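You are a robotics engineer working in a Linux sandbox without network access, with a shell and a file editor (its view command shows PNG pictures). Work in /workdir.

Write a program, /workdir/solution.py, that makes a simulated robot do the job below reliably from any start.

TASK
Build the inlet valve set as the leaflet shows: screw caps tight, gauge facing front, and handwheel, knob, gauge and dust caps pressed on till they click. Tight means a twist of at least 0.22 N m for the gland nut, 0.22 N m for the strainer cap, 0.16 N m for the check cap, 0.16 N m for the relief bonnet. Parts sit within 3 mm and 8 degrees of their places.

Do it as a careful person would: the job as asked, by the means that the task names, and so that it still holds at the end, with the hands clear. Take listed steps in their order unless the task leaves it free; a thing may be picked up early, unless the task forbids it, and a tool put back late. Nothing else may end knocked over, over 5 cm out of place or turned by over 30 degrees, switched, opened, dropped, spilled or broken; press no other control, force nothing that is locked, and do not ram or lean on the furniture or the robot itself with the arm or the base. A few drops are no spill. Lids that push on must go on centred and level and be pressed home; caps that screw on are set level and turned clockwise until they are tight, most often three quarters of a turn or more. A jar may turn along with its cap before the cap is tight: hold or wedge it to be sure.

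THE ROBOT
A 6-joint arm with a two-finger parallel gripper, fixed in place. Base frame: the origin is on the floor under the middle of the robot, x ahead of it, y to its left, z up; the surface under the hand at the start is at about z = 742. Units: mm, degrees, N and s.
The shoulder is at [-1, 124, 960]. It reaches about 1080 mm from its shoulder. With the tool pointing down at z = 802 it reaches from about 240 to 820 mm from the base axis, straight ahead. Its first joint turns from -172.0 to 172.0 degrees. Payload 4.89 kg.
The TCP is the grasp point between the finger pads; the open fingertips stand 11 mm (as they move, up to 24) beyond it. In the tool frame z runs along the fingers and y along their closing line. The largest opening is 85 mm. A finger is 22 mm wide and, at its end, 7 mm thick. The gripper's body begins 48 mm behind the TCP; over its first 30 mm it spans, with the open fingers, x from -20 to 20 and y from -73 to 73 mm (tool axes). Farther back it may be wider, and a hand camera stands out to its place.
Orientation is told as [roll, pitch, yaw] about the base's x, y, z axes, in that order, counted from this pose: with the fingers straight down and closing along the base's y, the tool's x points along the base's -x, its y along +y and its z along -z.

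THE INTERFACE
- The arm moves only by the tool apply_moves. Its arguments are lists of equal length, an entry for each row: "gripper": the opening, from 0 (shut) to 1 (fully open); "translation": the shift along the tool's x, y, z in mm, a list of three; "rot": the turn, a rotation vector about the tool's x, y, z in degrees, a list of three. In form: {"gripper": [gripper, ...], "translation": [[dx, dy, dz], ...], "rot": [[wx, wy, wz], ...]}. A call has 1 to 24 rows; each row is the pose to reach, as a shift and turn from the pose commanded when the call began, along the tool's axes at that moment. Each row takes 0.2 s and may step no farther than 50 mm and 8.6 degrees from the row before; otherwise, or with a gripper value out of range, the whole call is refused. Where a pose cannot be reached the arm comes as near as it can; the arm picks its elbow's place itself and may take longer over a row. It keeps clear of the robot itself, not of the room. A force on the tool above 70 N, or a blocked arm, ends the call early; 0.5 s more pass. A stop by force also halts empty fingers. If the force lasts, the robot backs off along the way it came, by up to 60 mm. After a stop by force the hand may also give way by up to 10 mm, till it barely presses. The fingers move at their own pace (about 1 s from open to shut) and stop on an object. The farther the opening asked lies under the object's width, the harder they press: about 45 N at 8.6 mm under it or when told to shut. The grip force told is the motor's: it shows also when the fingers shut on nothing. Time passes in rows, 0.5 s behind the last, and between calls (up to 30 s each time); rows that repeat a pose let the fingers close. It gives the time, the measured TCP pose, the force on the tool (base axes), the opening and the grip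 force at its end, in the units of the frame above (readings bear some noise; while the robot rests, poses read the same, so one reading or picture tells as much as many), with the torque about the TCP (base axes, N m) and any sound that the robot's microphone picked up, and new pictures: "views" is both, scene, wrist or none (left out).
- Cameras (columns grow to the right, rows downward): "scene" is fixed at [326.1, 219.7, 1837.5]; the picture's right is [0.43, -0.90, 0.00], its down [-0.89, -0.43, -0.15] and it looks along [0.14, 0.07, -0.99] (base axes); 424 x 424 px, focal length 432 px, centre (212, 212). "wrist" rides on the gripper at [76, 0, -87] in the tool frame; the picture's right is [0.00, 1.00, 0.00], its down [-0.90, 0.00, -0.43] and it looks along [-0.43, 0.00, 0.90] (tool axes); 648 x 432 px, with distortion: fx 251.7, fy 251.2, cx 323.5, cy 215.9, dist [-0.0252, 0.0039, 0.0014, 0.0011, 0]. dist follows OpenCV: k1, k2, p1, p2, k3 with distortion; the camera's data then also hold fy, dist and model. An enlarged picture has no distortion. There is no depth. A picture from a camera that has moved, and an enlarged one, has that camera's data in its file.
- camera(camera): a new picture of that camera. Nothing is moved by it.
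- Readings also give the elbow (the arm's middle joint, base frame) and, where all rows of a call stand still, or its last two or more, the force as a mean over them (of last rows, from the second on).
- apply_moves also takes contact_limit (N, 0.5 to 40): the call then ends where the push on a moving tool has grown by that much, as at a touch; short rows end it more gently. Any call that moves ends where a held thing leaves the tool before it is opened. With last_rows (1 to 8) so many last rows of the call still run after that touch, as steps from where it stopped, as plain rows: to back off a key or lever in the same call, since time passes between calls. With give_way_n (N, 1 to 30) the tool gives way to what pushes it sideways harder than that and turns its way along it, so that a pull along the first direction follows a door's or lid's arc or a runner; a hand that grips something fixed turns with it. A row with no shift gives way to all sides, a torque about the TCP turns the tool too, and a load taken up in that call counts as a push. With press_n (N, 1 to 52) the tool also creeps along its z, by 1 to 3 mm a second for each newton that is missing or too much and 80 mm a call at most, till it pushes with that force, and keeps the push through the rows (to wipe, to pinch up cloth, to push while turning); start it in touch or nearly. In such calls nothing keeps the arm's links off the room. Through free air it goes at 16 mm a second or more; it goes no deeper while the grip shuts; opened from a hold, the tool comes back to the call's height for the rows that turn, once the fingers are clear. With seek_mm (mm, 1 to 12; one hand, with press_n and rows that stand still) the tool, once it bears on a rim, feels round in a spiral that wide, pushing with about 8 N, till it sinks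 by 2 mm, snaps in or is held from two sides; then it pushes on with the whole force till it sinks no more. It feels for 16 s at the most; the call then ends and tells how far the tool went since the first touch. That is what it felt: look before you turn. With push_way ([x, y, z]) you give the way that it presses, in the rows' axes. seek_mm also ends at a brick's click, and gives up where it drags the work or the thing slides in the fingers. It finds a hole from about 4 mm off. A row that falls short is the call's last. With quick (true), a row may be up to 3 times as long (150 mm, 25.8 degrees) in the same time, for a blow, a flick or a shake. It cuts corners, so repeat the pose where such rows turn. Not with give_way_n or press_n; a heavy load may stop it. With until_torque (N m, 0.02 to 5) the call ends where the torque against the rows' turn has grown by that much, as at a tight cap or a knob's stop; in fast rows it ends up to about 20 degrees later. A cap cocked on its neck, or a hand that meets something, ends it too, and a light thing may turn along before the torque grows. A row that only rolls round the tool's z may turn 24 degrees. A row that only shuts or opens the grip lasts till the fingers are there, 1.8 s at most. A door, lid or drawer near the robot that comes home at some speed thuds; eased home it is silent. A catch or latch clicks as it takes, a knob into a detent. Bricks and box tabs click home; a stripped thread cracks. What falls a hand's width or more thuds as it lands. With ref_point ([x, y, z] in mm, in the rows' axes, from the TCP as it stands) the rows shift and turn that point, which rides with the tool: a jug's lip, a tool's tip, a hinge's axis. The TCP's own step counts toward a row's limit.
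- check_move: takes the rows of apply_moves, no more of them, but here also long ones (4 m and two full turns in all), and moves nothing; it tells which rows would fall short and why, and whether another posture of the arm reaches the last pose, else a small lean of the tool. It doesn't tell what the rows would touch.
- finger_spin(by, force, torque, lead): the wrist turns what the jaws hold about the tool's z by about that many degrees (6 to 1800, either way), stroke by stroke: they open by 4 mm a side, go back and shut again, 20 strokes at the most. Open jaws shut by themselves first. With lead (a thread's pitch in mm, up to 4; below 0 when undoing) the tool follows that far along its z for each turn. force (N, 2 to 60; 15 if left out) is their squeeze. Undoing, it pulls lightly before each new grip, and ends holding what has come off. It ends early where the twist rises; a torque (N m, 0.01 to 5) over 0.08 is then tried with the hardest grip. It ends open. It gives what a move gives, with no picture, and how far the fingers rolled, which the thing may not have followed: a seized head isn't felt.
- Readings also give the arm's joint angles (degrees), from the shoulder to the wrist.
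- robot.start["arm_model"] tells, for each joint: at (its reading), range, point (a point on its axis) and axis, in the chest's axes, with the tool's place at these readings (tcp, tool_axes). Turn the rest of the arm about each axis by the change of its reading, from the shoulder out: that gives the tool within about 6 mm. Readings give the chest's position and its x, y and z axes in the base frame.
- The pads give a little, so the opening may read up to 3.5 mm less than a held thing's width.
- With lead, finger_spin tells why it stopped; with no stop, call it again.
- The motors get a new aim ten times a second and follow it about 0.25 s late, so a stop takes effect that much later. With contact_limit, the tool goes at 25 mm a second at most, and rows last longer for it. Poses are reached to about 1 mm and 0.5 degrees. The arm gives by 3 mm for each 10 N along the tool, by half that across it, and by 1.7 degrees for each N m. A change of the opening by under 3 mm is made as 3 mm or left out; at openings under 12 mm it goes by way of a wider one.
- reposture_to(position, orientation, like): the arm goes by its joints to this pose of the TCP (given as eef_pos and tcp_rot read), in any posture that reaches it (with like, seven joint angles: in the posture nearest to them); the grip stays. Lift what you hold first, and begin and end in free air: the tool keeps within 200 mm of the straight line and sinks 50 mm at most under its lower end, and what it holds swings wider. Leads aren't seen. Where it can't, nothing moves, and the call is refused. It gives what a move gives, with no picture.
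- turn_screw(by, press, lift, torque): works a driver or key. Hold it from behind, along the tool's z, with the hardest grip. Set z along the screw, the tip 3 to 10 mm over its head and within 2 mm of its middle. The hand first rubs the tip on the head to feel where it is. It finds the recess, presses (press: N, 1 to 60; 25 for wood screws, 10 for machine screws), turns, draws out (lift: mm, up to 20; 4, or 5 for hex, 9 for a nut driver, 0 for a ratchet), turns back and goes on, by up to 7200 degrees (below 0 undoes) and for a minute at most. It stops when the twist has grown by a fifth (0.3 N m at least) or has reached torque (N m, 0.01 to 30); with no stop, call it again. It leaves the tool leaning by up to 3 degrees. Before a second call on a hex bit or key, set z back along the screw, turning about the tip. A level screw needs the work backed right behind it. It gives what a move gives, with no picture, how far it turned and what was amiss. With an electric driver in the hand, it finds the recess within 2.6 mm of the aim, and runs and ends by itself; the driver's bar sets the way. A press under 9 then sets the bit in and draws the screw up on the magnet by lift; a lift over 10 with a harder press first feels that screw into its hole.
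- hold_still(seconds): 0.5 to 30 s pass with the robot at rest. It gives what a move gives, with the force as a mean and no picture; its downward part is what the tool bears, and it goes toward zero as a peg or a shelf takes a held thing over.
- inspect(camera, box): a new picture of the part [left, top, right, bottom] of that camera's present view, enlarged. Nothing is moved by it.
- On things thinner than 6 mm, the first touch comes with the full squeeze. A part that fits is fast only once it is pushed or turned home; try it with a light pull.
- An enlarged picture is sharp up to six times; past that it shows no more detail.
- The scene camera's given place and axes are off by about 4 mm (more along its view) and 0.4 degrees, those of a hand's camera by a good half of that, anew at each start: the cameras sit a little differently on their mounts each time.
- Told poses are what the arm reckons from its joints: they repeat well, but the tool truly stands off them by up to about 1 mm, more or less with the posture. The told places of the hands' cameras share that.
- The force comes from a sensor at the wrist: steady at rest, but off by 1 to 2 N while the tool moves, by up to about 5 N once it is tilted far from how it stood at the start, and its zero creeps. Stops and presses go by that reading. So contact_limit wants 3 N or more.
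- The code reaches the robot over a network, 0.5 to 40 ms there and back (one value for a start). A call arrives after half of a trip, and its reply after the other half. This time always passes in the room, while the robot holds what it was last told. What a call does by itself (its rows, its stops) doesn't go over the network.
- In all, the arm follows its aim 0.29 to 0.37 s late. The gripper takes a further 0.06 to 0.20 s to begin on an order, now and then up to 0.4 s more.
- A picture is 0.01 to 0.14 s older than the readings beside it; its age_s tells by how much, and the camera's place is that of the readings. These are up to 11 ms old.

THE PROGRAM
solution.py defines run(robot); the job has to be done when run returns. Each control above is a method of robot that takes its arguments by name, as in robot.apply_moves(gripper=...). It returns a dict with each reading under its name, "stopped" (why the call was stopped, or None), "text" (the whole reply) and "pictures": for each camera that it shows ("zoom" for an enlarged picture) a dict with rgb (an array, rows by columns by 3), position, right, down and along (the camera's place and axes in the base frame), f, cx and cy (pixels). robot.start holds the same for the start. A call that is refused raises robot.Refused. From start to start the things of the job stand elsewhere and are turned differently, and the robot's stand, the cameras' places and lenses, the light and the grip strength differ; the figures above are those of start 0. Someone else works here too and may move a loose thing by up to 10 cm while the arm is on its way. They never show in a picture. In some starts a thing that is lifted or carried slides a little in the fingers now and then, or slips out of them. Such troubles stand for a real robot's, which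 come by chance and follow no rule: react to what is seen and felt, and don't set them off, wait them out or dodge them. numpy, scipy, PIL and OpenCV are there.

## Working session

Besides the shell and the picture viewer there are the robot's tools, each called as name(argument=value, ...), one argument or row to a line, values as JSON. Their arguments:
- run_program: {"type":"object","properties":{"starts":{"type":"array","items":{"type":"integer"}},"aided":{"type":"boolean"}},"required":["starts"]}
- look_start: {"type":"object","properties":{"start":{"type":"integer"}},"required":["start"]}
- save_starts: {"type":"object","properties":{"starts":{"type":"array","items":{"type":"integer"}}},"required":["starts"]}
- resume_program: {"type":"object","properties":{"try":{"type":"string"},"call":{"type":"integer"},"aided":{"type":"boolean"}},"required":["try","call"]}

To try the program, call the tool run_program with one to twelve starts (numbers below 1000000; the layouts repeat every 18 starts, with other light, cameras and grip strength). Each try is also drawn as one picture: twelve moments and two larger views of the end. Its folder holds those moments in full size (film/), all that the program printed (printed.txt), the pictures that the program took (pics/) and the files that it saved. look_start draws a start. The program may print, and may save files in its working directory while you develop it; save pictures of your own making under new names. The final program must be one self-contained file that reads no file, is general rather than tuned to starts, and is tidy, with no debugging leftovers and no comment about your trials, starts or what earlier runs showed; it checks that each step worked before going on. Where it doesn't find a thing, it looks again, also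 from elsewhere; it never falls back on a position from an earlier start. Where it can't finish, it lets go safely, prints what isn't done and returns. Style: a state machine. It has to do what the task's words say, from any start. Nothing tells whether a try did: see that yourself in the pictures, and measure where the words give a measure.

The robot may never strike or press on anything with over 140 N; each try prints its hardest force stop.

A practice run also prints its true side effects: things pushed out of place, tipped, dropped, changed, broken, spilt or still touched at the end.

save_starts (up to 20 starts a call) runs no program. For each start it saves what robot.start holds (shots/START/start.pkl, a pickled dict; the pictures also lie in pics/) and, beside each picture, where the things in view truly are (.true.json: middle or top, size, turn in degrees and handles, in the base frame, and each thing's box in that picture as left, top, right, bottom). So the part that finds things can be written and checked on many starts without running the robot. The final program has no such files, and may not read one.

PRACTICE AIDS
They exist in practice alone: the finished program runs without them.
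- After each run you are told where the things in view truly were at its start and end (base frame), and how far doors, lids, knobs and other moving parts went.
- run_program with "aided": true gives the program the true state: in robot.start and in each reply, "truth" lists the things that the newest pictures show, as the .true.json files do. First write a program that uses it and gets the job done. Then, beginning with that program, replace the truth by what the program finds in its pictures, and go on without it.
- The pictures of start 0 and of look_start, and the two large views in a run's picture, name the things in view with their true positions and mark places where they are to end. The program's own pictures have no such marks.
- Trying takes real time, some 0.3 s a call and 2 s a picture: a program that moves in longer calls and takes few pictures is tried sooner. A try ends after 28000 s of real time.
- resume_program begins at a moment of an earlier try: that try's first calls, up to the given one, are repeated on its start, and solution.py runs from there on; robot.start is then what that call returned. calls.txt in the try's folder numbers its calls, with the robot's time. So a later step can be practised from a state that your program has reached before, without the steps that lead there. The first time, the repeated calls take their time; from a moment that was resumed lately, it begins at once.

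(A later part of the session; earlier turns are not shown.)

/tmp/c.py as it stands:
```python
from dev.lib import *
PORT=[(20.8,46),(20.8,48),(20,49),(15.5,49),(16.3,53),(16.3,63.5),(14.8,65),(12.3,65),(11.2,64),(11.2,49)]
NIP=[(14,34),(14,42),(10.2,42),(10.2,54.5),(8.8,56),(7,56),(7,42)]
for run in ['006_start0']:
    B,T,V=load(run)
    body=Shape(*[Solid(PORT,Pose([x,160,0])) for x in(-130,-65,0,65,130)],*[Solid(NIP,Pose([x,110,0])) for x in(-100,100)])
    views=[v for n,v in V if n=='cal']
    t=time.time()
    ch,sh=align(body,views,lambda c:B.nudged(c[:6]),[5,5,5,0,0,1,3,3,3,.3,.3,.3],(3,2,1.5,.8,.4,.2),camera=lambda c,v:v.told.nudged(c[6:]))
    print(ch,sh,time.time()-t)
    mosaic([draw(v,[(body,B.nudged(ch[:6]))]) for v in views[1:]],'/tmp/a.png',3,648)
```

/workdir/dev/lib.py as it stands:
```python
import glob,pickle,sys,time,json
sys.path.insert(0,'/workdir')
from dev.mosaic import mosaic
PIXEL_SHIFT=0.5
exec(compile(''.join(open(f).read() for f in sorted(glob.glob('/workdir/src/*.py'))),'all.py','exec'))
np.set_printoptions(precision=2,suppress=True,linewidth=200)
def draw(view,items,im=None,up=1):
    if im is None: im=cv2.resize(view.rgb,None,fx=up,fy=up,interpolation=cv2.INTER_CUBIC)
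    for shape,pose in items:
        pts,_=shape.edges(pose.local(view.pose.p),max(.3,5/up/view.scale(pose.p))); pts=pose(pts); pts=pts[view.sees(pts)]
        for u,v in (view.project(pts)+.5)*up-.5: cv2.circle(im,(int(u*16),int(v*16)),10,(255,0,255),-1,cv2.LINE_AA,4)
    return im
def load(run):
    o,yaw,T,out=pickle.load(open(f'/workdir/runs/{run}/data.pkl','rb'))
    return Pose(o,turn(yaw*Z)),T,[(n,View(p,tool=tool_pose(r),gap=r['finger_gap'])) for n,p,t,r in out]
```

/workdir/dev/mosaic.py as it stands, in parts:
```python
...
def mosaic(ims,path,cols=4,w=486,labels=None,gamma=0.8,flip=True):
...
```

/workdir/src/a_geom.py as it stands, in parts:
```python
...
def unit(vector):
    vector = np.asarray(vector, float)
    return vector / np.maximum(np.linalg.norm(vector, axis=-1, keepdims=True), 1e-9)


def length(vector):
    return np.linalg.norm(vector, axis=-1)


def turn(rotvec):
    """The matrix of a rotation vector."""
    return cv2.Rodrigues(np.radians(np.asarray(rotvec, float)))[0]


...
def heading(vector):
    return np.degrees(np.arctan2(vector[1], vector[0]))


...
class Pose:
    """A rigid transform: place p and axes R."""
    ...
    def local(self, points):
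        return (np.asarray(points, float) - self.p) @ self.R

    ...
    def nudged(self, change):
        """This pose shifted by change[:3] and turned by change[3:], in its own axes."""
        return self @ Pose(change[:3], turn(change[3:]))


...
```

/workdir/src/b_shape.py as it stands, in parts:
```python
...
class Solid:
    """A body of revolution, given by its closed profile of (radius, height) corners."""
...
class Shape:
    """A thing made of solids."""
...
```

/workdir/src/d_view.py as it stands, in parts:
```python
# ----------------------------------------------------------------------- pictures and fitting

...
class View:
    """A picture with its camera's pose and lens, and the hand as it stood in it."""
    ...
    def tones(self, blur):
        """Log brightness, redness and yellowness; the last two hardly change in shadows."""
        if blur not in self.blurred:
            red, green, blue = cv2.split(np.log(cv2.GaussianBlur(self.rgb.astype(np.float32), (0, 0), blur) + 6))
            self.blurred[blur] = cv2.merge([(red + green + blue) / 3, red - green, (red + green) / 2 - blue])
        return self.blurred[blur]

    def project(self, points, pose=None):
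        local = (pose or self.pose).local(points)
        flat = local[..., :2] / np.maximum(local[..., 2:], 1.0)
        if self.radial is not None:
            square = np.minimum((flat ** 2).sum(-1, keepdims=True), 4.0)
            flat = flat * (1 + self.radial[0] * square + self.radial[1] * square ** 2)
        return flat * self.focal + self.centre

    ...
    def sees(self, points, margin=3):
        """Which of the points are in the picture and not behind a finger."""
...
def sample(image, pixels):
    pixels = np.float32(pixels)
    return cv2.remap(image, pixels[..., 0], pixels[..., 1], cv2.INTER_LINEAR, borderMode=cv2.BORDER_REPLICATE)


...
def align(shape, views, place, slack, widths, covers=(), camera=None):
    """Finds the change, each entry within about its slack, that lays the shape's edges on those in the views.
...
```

View /tmp/a.png

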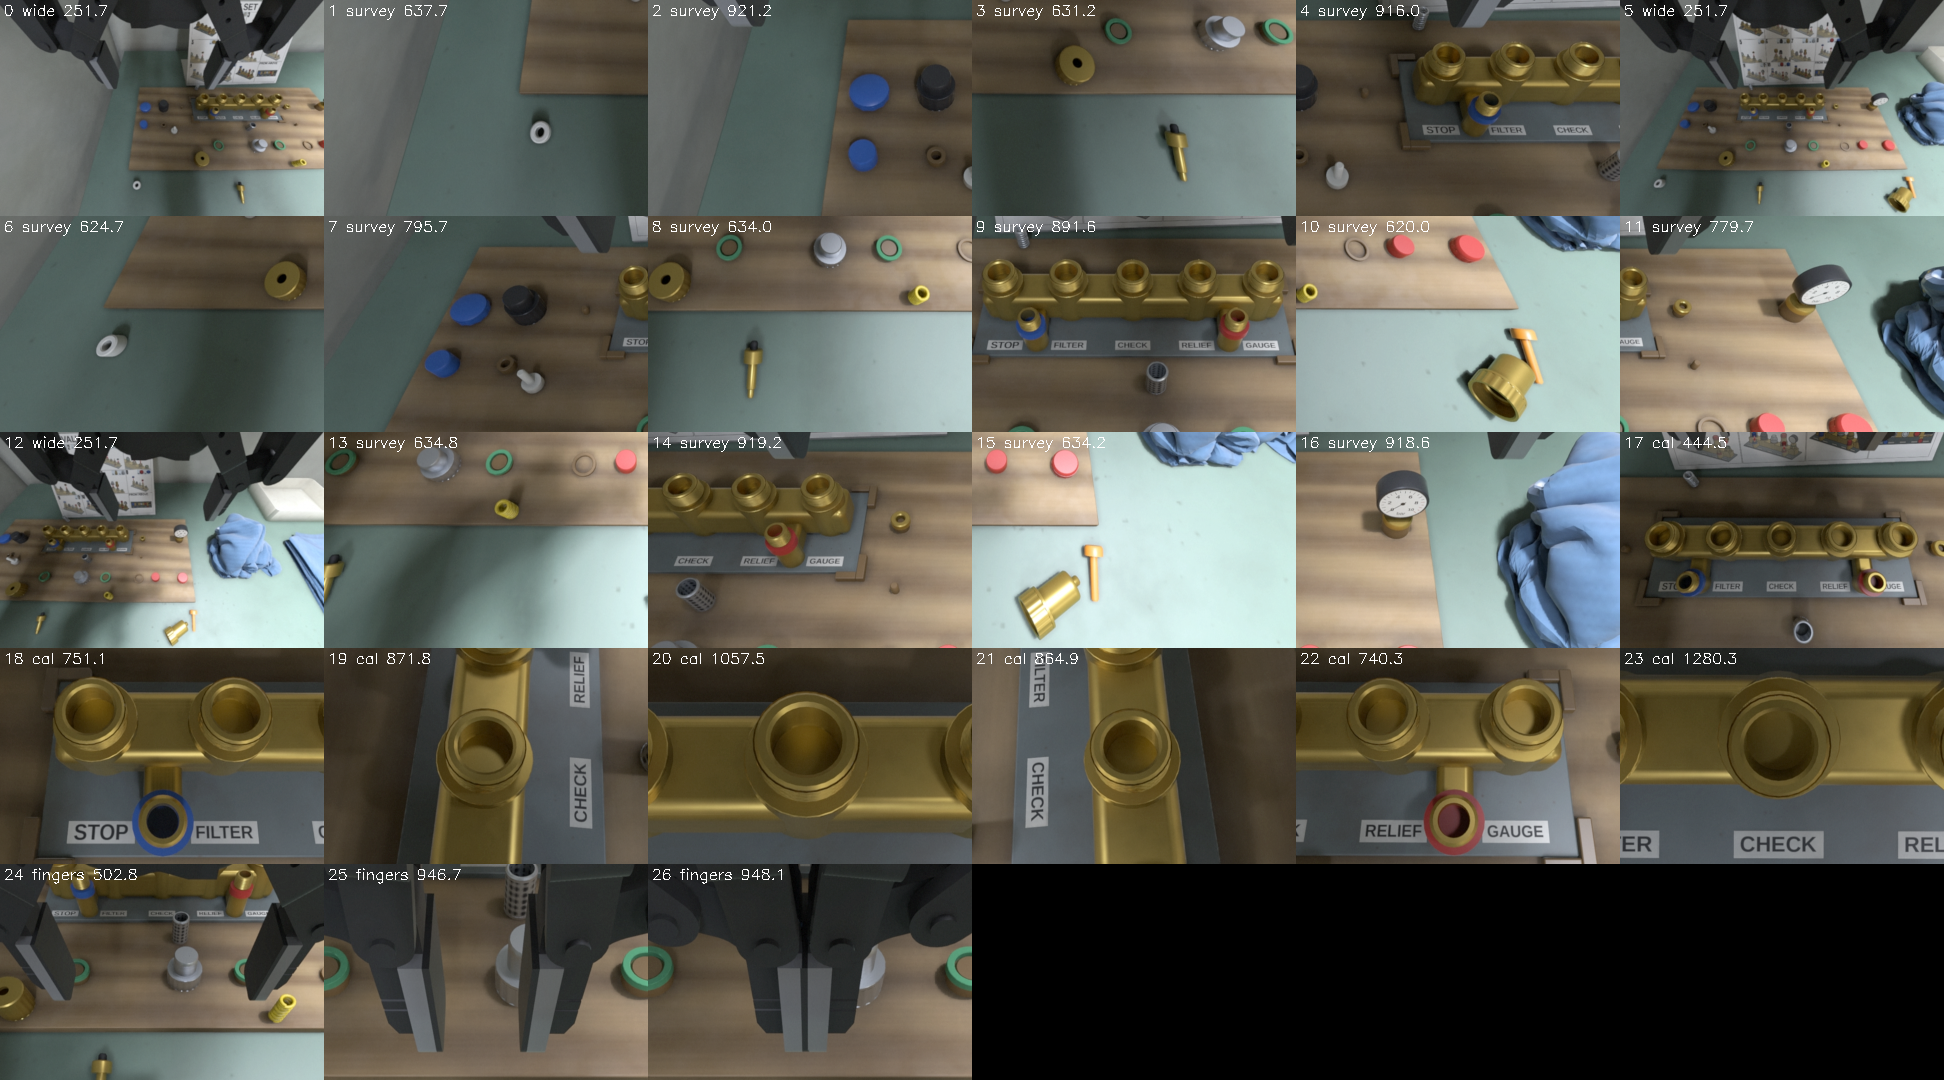

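```bash
cd /workdir; cat > py <<'E'
#!/bin/bash
export PYTHONPATH=$PYTHONPATH:/workdir OMP_NUM_THREADS=1 OPENBLAS_NUM_THREADS=1
cd /workdir; exec python3 "$@"
E
chmod +x py; rm /tmp/a.png; ./py /tmp/c.py
```

```text
[-0.28 -4.96  0.44  0.    0.   -0.13 -1.1   0.63 -5.87 -0.    0.06  0.02] 0.351072606739931 1.265500783920288
```

View /tmp/a.png

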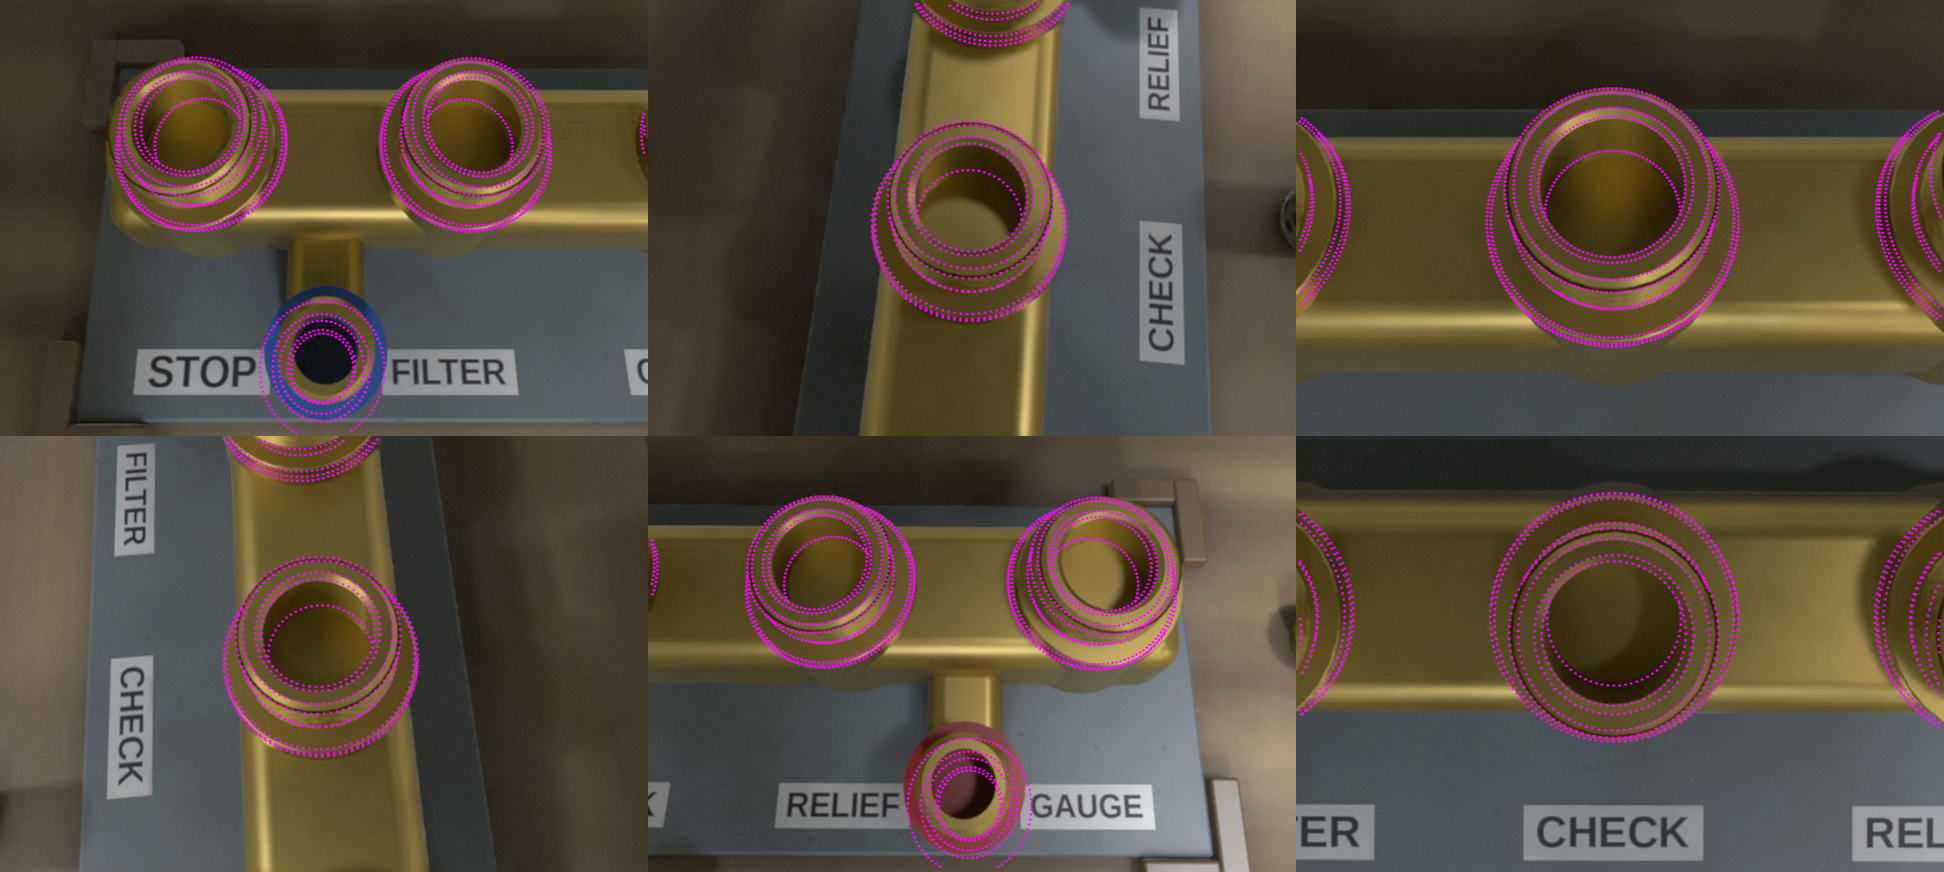

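```bash
cd /workdir; cat >> dev/lib.py <<'E'
def energy(items,rs,zs,cover=None):
    E=np.zeros((len(zs),len(rs))); N=E+1e-6
    a=np.linspace(0,2*np.pi,72,endpoint=False); ring=np.column_stack([np.cos(a),np.sin(a),0*a]); tg=np.column_stack([-np.sin(a),np.cos(a),0*a])
    for v,pose in items:
        t=v.tones(0.9)
        for i,z in enumerate(zs):
            P=rs[:,None,None]*ring+z*Z
            uv=v.project(pose(P)); al=unit(v.project(pose(P+.1*tg))-uv); n=al[...,::-1]*[1,-1]
            g=length((sample(t,uv+.7*n)-sample(t,uv-.7*n))*[1,1.6,1.3]); h=length((sample(t,uv+.7*al)-sample(t,uv-.7*al))*[1,1.6,1.3])
            g=np.maximum(g-2*h,0); ok=v.sees(pose(P))
            E[i]+=(ok*g/(g+.12)).sum(1); N[i]+=ok.sum(1)
    return E/N
def show_energy(E,rs,zs,prof=None,S=30):
    from scipy import ndimage as nd
    pk=(E==nd.maximum_filter(E,(15,5)))&(E>0.35*E.max())
    print(' '.join('(%.2f,%.1f):%.2f'%(rs[j],zs[i],E[i,j]) for i,j in zip(*np.nonzero(pk))))
    im=cv2.resize(E[::-1]/E.max(),(int((rs[-1]-rs[0])*S),int((zs[-1]-zs[0])*S)))
    im=cv2.applyColorMap(np.uint8(255*im),cv2.COLORMAP_INFERNO)
    if prof is not None: cv2.polylines(im,[np.int32([[(r-rs[0])*S,(zs[-1]-z)*S] for r,z in prof])],False,(0,255,0))
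    return im
E
cat > /tmp/c.py <<'E'
from dev.lib import *
PORT=[(20.8,46),(20.8,48),(20,49),(15.5,49),(16.3,53),(16.3,63.5),(14.8,65),(12.3,65),(11.2,64),(11.2,49)]
NIP=[(14,34),(14,42),(10.2,42),(10.2,54.5),(8.8,56),(7,56),(7,42)]
P=[];N=[]
for run in ['006_start0','006_start13','006_start15']:
    B,T,V=load(run)
    body=Shape(*[Solid(PORT,Pose([x,155,0])) for x in(-130,-65,0,65,130)],*[Solid(NIP,Pose([x,110,0])) for x in(-100,100)])
    views=[v for n,v in V if n=='cal']+[V[i][1] for i in(4,9,14)]
    t=time.time()
    ch,sh=align(body,views,lambda c:B.nudged(c[:6]),[5,5,5,0,0,1,3,3,3,.3,.3,.3],(3,2,1.5,.8,.4,.2),camera=lambda c,v:v.told.nudged(c[6:]))
    print(ch,sh,time.time()-t); B=B.nudged(ch[:6])
    for v in views:
        b,s=fit(body,[v],B,[1,1,0,0,0,0],(.4,.2,.1)); print('  ',B.local(b.p),round(s,2),end='')
        for x in(-130,-65,0,65,130):
            if v.sees(b([[x,155,60]]),40)[0]: P.append((v,b@Pose([x,155,0])))
    print()
    for x,y,pr in[(-100,110,NIP),(100,110,NIP)]+[(x,155,PORT) for x in(-130,-65,0,65,130)]:
        vs=[v for v in views if v.sees(B([[x,y,50]]),30)[0]]
        b,s=fit(Shape(Solid(pr)),vs,B@Pose([x,y,0]),[2,2,2,0,0,0]); print('   ',B.local(b.p),round(s,2),len(vs))
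        if y==110: N+=[(v,B@Pose([x,y,0])) for v in vs]
rs=np.arange(6,23,.1); zs=np.arange(40,70,.2); z2=zs-10
cv2.imwrite('/tmp/a.png',np.hstack([show_energy(energy(P,rs,zs),rs,zs,PORT,20),show_energy(energy(N,rs,z2),rs,z2,NIP,20)]))
E
rm /tmp/a.png; ./py /tmp/c.py
```

```text
[-0.25  0.02  0.67  0.    0.   -0.13 -0.75  0.9  -4.88  0.1  -0.05 -0.09] 0.3154942898683727 1.777129888534546
   [ 0.69 -0.12  0.  ] 0.32   [-0.99  0.04  0.  ] 0.22   [0.   0.11 0.  ] 0.36   [-0.03  0.18  0.  ] 0.28   [-0.1  -0.03  0.  ] 0.34   [0.71 0.15 0.  ] 0.25   [ 0.02 -0.16  0.  ] 0.27   [-0.25  0.43  0.  ] 0.29   [0.24 0.16 0.  ] 0.28   [-0.29  0.23  0.  ] 0.26
    [-98.97 108.82  -1.1 ] 0.45 4
    [ 98.85 109.28  -0.62] 0.51 4
    [-132.38  154.97   -0.61] 0.41 4
    [-66.13 155.06  -0.31] 0.38 4
    [ -0.04 155.06  -0.17] 0.38 8
    [ 65.64 155.21   0.03] 0.38 4
    [131.69 155.49  -0.36] 0.37 4
[-0.4  -0.41  0.26  0.    0.   -0.2  -1.32 -1.08 -2.34 -0.   -0.15  0.25] 0.3375537954328181 1.9851555824279785
   [-0.07 -0.03  0.  ] 0.32   [-0.63 -0.23  0.  ] 0.25   [0.16 0.01 0.  ] 0.42   [-0.11  0.16  0.  ] 0.31   [-0.01  0.14  0.  ] 0.4   [0.92 0.13 0.  ] 0.25   [-0.04  0.08  0.  ] 0.32   [-0.21  0.07  0.  ] 0.32   [-0.35 -0.09  0.  ] 0.3   [0.45 0.31 0.  ] 0.31
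    [-98.46 108.36  -0.46] 0.56 4
    [ 99.36 109.19  -0.12] 0.57 4
    [-132.02  154.49    0.  ] 0.43 4
    [-65.57 154.89   0.09] 0.43 4
    [ -0.02 155.07  -0.08] 0.42 8
    [ 65.9  155.18   0.21] 0.39 4
    [132.04 155.61   0.24] 0.4 4
[-1.23 -0.71 -0.36  0.    0.   -0.03  1.24  1.   -1.36  0.22  0.11  0.11] 0.34878216931402867 2.021895408630371
   [ 0.02 -0.09  0.  ] 0.34   [-0.87 -0.27  0.  ] 0.26   [0.17 0.1  0.  ] 0.39   [ 0.01 -0.21  0.  ] 0.3   [-0.09  0.07  0.  ] 0.41   [1.05 0.04 0.  ] 0.26   [0.05 0.05 0.  ] 0.3   [-0.31  0.12  0.  ] 0.34   [-0.07  0.23  0.  ] 0.32   [-0.11  0.15  0.  ] 0.31
    [-98.81 108.41  -0.11] 0.59 4
    [ 99.24 109.09  -0.31] 0.59 4
    [-132.06  154.49    0.38] 0.46 4
    [-65.92 154.61   0.64] 0.44 4
    [  0.02 155.06  -0.09] 0.43 8
    [ 66.12 155.07   0.37] 0.43 4
    [132.12 155.29   0.18] 0.42 4
(11.40,45.0):0.20 (20.40,50.0):0.31 (16.20,51.0):0.26 (19.00,54.4):0.26 (16.70,56.6):0.23 (15.20,58.6):0.25 (13.10,60.8):0.27 (13.70,60.8):0.27 (10.90,63.4):0.52 (16.20,63.4):0.43 (15.70,64.0):0.44 (12.20,65.0):0.39 (15.00,66.0):0.37
(13.40,30.8):0.35 (7.10,33.6):0.24 (15.10,34.6):0.35 (8.80,37.0):0.31 (14.70,39.6):0.28 (10.60,41.6):0.41 (6.30,42.6):0.17 (12.20,44.2):0.44 (6.70,53.6):0.43 (8.00,55.4):0.44 (11.00,59.8):0.26
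```

View /tmp/a.png

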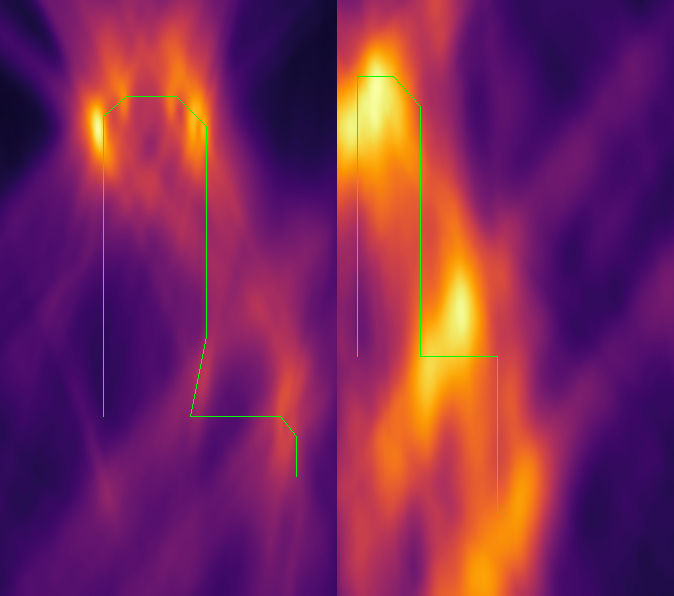

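```bash
cd /workdir; sed -i 's/-130,-65,0,65,130/-132,-66,0,66,132/g; s/-100,100/-99,99/; s/(-100,110/(-99,110/; s/(100,110/(99,110/; s/110/109/g' /tmp/c.py
sed -i 's/^PORT=.*/PORT=[(20.7,48),(20.6,50.5),(15.5,51),(16.2,53),(16.2,64.2),(14.8,66),(12.3,66),(10.9,64.6),(10.9,46)]/; s/^NIP=.*/NIP=[(14,35),(14,43),(10.2,43),(10.2,54.5),(8.2,56),(7,56),(7,43)]/' /tmp/c.py; ./py /tmp/c.py
```

```text
[-0.    0.07 -0.56  0.    0.   -0.01 -0.77  0.79 -4.58  0.1  -0.04 -0.14] 0.4406360782454388 1.5625102519989014
   [ 0.26 -0.08  0.  ] 0.42   [-0.16  0.03  0.  ] 0.36   [0.05 0.   0.  ] 0.5   [0.15 0.03 0.  ] 0.45   [-0.03  0.05  0.  ] 0.46   [-0.3   0.07  0.  ] 0.4   [ 0.24 -0.02  0.  ] 0.4   [0.61 0.51 0.  ] 0.38   [-0.13  0.09  0.  ] 0.41   [-0.64  0.65  0.  ] 0.41
    [-98.93 108.87  -0.77] 0.41 4
    [ 98.85 108.92  -0.28] 0.44 4
    [-132.3   155.21   -0.46] 0.45 4
    [-65.88 155.24  -0.32] 0.43 4
    [  0.12 155.01   0.09] 0.46 8
    [ 65.79 154.83   0.64] 0.44 4
    [131.74 155.02   0.36] 0.46 4
[ 0.28 -0.36 -0.81  0.    0.    0.05 -1.45 -1.19 -1.35  0.01 -0.1   0.36] 0.4936935822789615 1.609896183013916
   [0.17 0.07 0.  ] 0.46   [ 0.14 -0.04  0.  ] 0.4   [0.07 0.   0.  ] 0.5   [-0.15  0.13  0.  ] 0.42   [0.05 0.07 0.  ] 0.5   [-0.04 -0.08  0.  ] 0.42   [-0.09 -0.06  0.  ] 0.43   [ 0.21 -0.    0.  ] 0.45   [0.16 0.07 0.  ] 0.46   [-0.36  0.12  0.  ] 0.48
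    [-98.79 108.88  -0.78] 0.48 4
    [ 98.98 108.84  -0.2 ] 0.48 4
    [-132.03  155.13   -0.25] 0.51 4
    [-65.7  155.19  -0.17] 0.5 4
    [ -0.05 155.02   0.11] 0.49 8
    [ 65.98 154.9    0.38] 0.48 4
    [131.92 154.9    0.31] 0.48 4
[-0.77 -0.71 -1.35  0.    0.    0.13  1.16  0.84 -0.61  0.22  0.14  0.11] 0.5217191570780605 1.6940302848815918
   [ 0.05 -0.14  0.  ] 0.51   [-0.03 -0.19  0.  ] 0.41   [0.05 0.08 0.  ] 0.52   [0.01 0.13 0.  ] 0.44   [-0.1   0.06  0.  ] 0.53   [ 0.13 -0.    0.  ] 0.43   [-0.02 -0.    0.  ] 0.44   [0.3  0.11 0.  ] 0.49   [-0.14  0.17  0.  ] 0.49   [-0.23  0.08  0.  ] 0.5
    [-98.96 108.74  -0.28] 0.49 4
    [ 98.98 108.86  -0.37] 0.49 4
    [-132.09  154.94    0.18] 0.52 4
    [-65.95 154.98   0.18] 0.52 4
    [ -0.01 155.05   0.15] 0.53 8
    [ 66.09 154.96   0.13] 0.5 4
    [132.06 154.96   0.15] 0.5 4
(20.60,49.0):0.37 (20.10,50.4):0.36 (16.20,52.2):0.33 (18.90,55.6):0.27 (15.00,59.4):0.27 (14.50,60.2):0.26 (13.30,61.4):0.29 (16.20,64.2):0.52 (10.90,64.4):0.71 (15.60,65.0):0.58 (14.50,65.8):0.42 (12.20,66.0):0.47 (14.90,66.8):0.41 (13.60,68.0):0.31
(11.90,30.2):0.41 (14.40,35.8):0.55 (11.50,37.2):0.29 (7.30,37.6):0.39 (7.70,38.6):0.39 (9.80,42.2):0.43 (13.90,42.4):0.50 (7.00,42.6):0.28 (11.00,44.6):0.57 (13.50,46.4):0.47 (10.70,51.0):0.45 (9.00,53.0):0.33 (10.30,54.6):0.47 (6.70,56.2):0.78 (8.90,56.6):0.45 (10.00,58.0):0.39
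```

View /tmp/a.png

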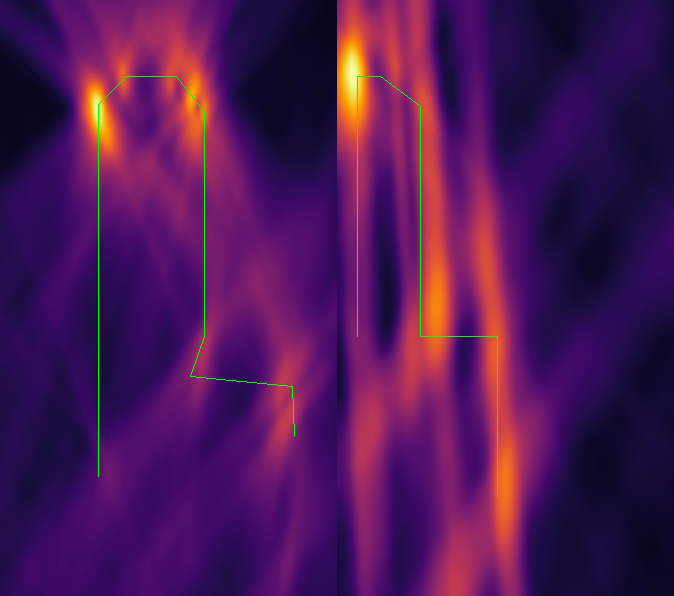

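```bash
cd /workdir; cat >> dev/lib.py <<'E'
def truth(i):
    T=json.load(open(f'/workdir/shots/{i%18}/pics/000_scene.true.json'))['things']
    s=[np.array(t['centre']) for t in T if t['name']=='fibre seal']
    o=(s[0]+s[1])/2; o[2]-=11.5
    return Pose(o,turn(heading(s[1]-s[0])*Z)),T
E
cat > /tmp/c.py <<'E'
from dev.lib import *
xs,ys=np.meshgrid(np.arange(-700,700,2.),np.arange(500,-400,-2.))
ims=[]
for i in range(18):
    B,T=truth(i); v=View(pickle.load(open(f'shots/{i}/start.pkl','rb'))['pictures']['scene'])
    P=B(np.dstack([xs,ys,0*xs-12])); im=sample(v.rgb,v.project(P))*v.sees(P)[...,None]; im=np.ascontiguousarray(im,'uint8')
    for x in(-500,-400,0,400,500): cv2.line(im,((x+700)//2,0),((x+700)//2,999),(255,0,255))
    for y in(-200,300): cv2.line(im,(0,(500-y)//2),(999,(500-y)//2),(255,0,255))
    ims.append(im)
mosaic(ims,'/tmp/a.png',5,390,list(range(18)),0.6,False)
xs,ys=np.meshgrid(np.arange(-400,400,.5),np.arange(280,-100,-.5))
L=[]
for run,m in [('006_start0',[-0.77,0.79,-4.58,0.1,-0.04,-0.14]),('006_start13',[-1.45,-1.19,-1.35,0.01,-0.1,0.36]),('006_start15',[1.16,0.84,-0.61,0.22,0.14,0.11])]:
    B,T,V=load(run); P=B(np.dstack([xs,ys,0*xs-.7])); best=np.full(xs.shape,1e9); im=np.zeros(xs.shape+(3,),'uint8')
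    for n,v in V:
        if n!='survey': continue
        v.pose=v.told.nudged(np.array(m)); d=np.where(v.sees(P),length(P-v.pose.p),1e10); k=d<best; best[k]=d[k]; im[k]=sample(v.rgb,v.project(P))[k]
    L.append(im)
im=np.uint8(255*(np.median(L,0)/255)**.7); g=im.copy()
for x in range(-400,400,50): cv2.line(g,((x+400)*2,0),((x+400)*2,999),(255,255,255)); cv2.putText(im,str(x),((x+400)*2,12),0,.4,(255,255,255))
for y in range(-100,280,50): cv2.line(g,(0,(280-y)*2),(1999,(280-y)*2),(255,255,255)); cv2.putText(im,str(y),(0,(280-y)*2),0,.4,(255,255,255))
cv2.imwrite('/tmp/b.png',cv2.addWeighted(im,.8,g,.2,0)[...,::-1])
E
./py /tmp/c.py
```

```text
(no output)
```

View /tmp/a.png

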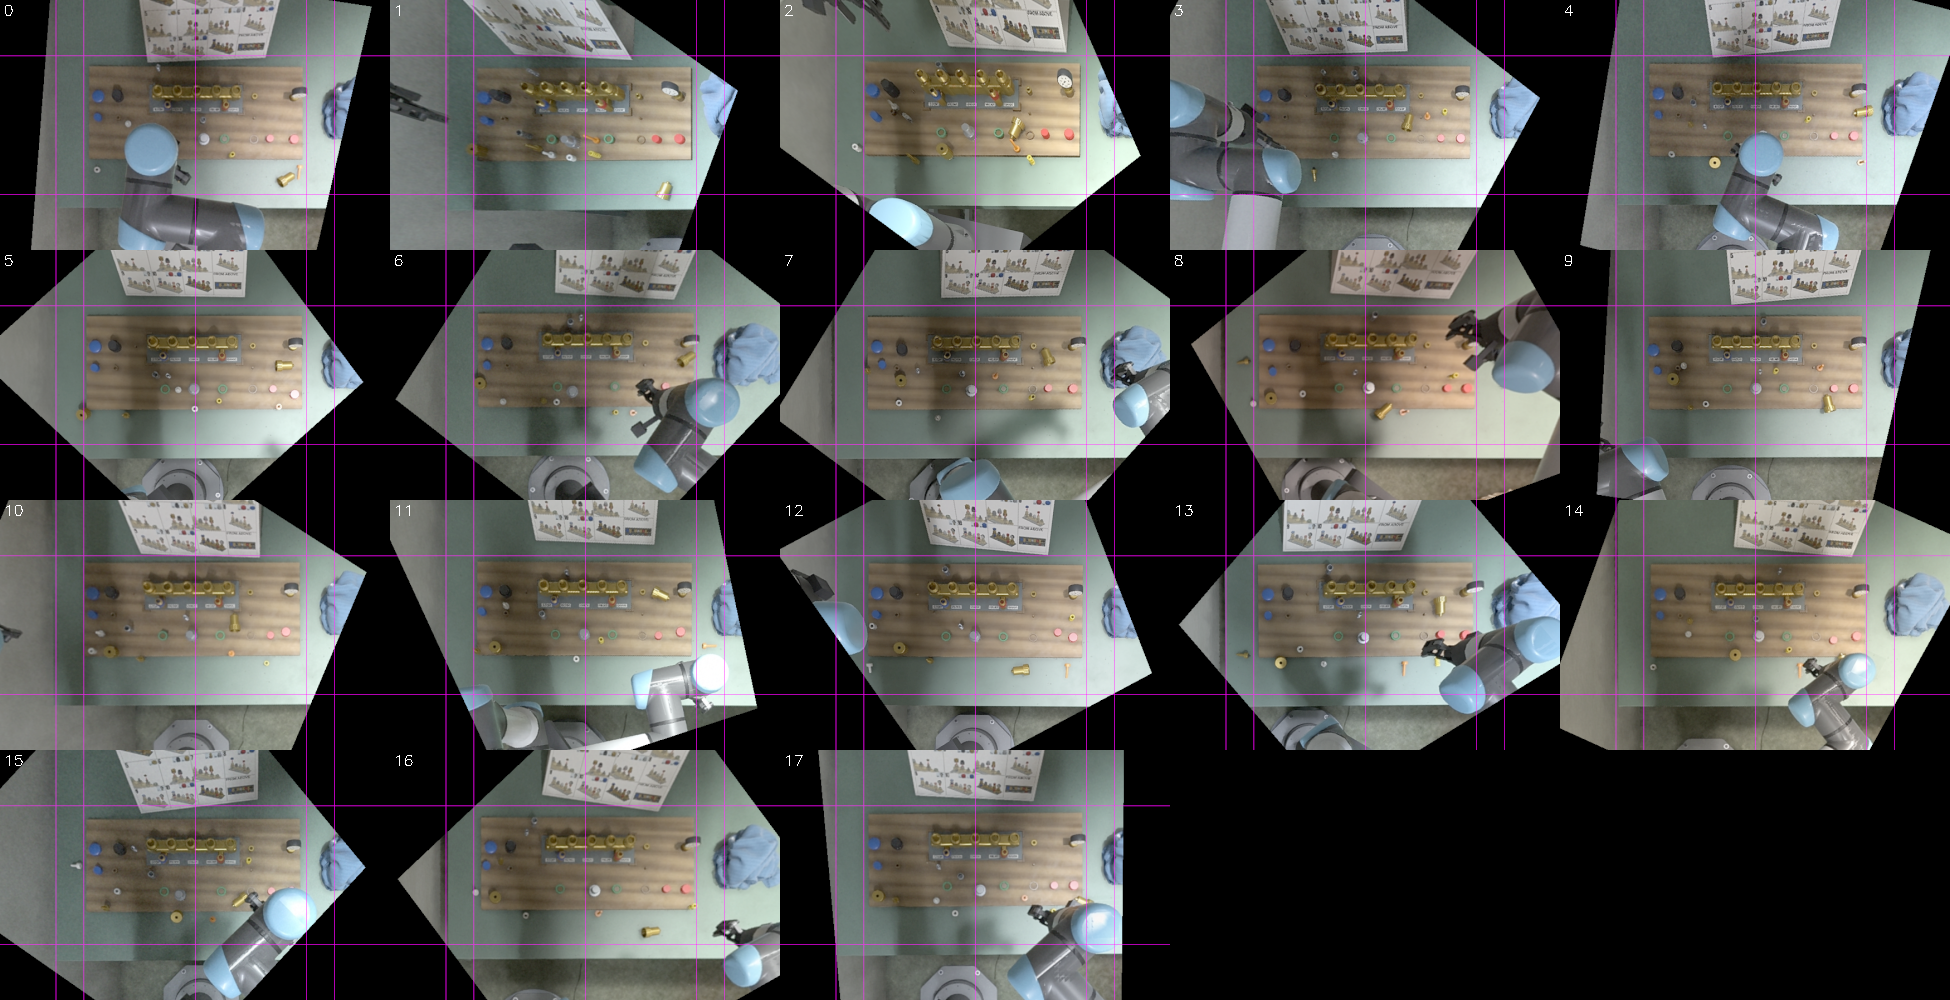

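View /tmp/b.png

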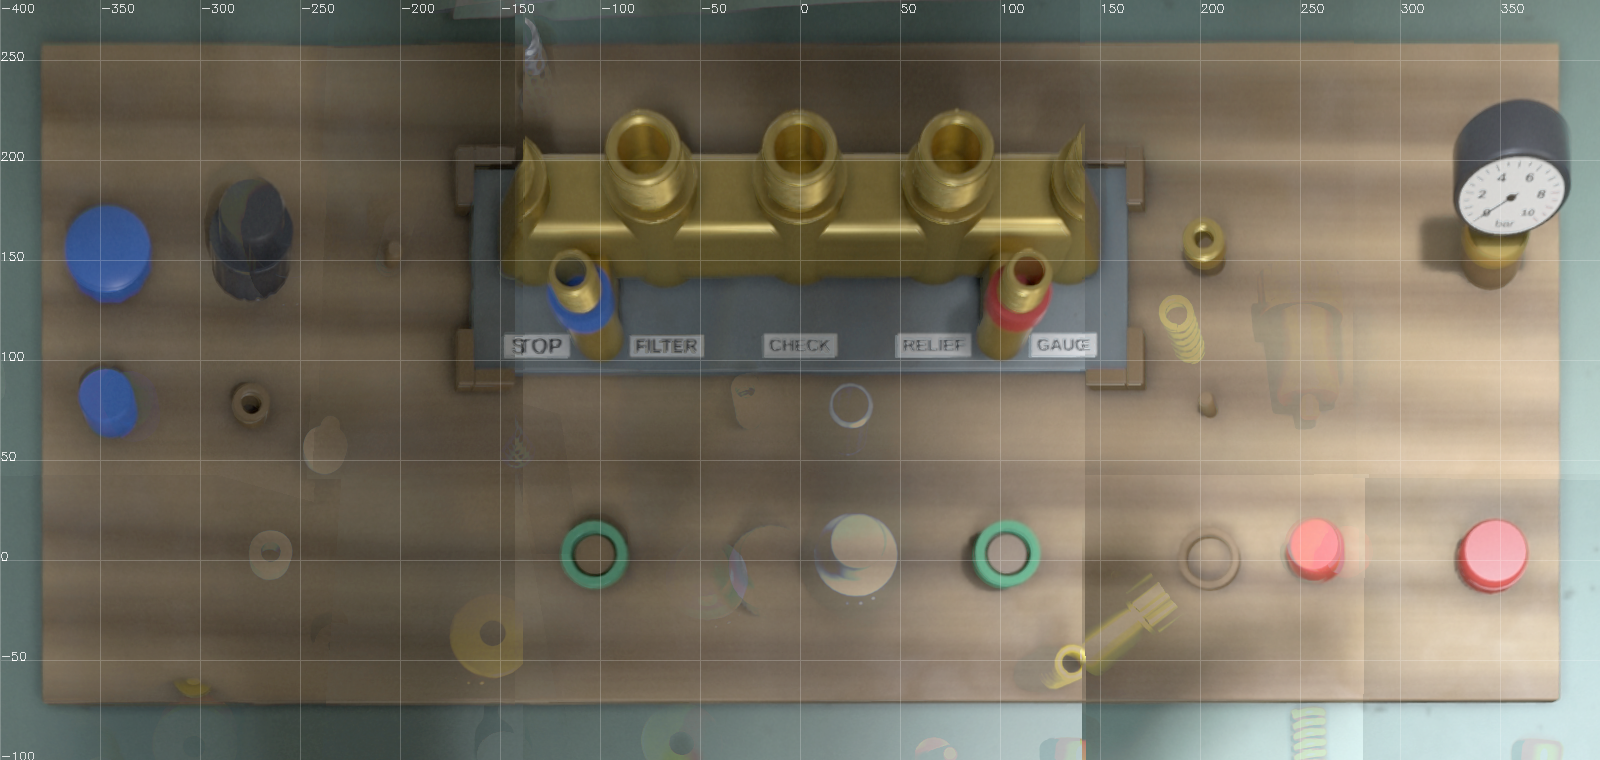

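```bash
cd /workdir; cat > /tmp/c.py <<'E'
from dev.lib import *
xs,ys=np.meshgrid(np.arange(-1100,-100,3.),np.arange(0,-1000,-3.))
ims=[]
for i,c in [(0,'scene'),(9,'scene'),(10,'scene'),(9,'wrist'),(10,'wrist'),(12,'wrist')]:
    B,T=truth(i); v=View(pickle.load(open(f'shots/{i}/start.pkl','rb'))['pictures'][c])
    P=B(np.dstack([xs,ys,0*xs-B.p[2]])); im=sample(v.rgb,v.project(P))*v.sees(P)[...,None]; im=np.ascontiguousarray(im,'uint8')
    for x in(-500,-600,-700,-800): cv2.line(im,((x+1100)//3,0),((x+1100)//3,60),(255,0,255))
    ims.append(im)
mosaic(ims,'/tmp/a.png',6,250,None,0.6,False)
# leaflet plane from its picture in run 003
p=json.load(open('runs/003_start0/pics/001_wrist.json')); p['rgb']=cv2.imread('runs/003_start0/pics/001_wrist.png'); v=View(p); B,T=truth(0)
def ray(u,w): return B.R.T@v.pose.R@np.array([(u-323.5)/250,(w-216)/250,1]),B.local(v.pose.p)
s=648/600; C=[((x-660)*s,(y-600)*s) for x,y in[(831,729),(1053,721),(819,893),(1076,891)]]
R=[ray(*c) for c in C]; bot=[e+d*(-10-e[2])/d[2] for d,e in R[:2]]; up=unit(np.cross(np.cross(R[0][0],R[2][0]),np.cross(R[1][0],R[3][0])))
print(bot,up, np.linalg.lstsq(np.column_stack([up,-R[2][0]]),R[2][1]-bot[0])[0])
E
./py /tmp/c.py
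```

```text
[array([244.27, 296.76, -10.  ]), array([-173.1,  280.8,  -10. ])] [-0.04  0.47  0.88] [294.49 381.66]
```

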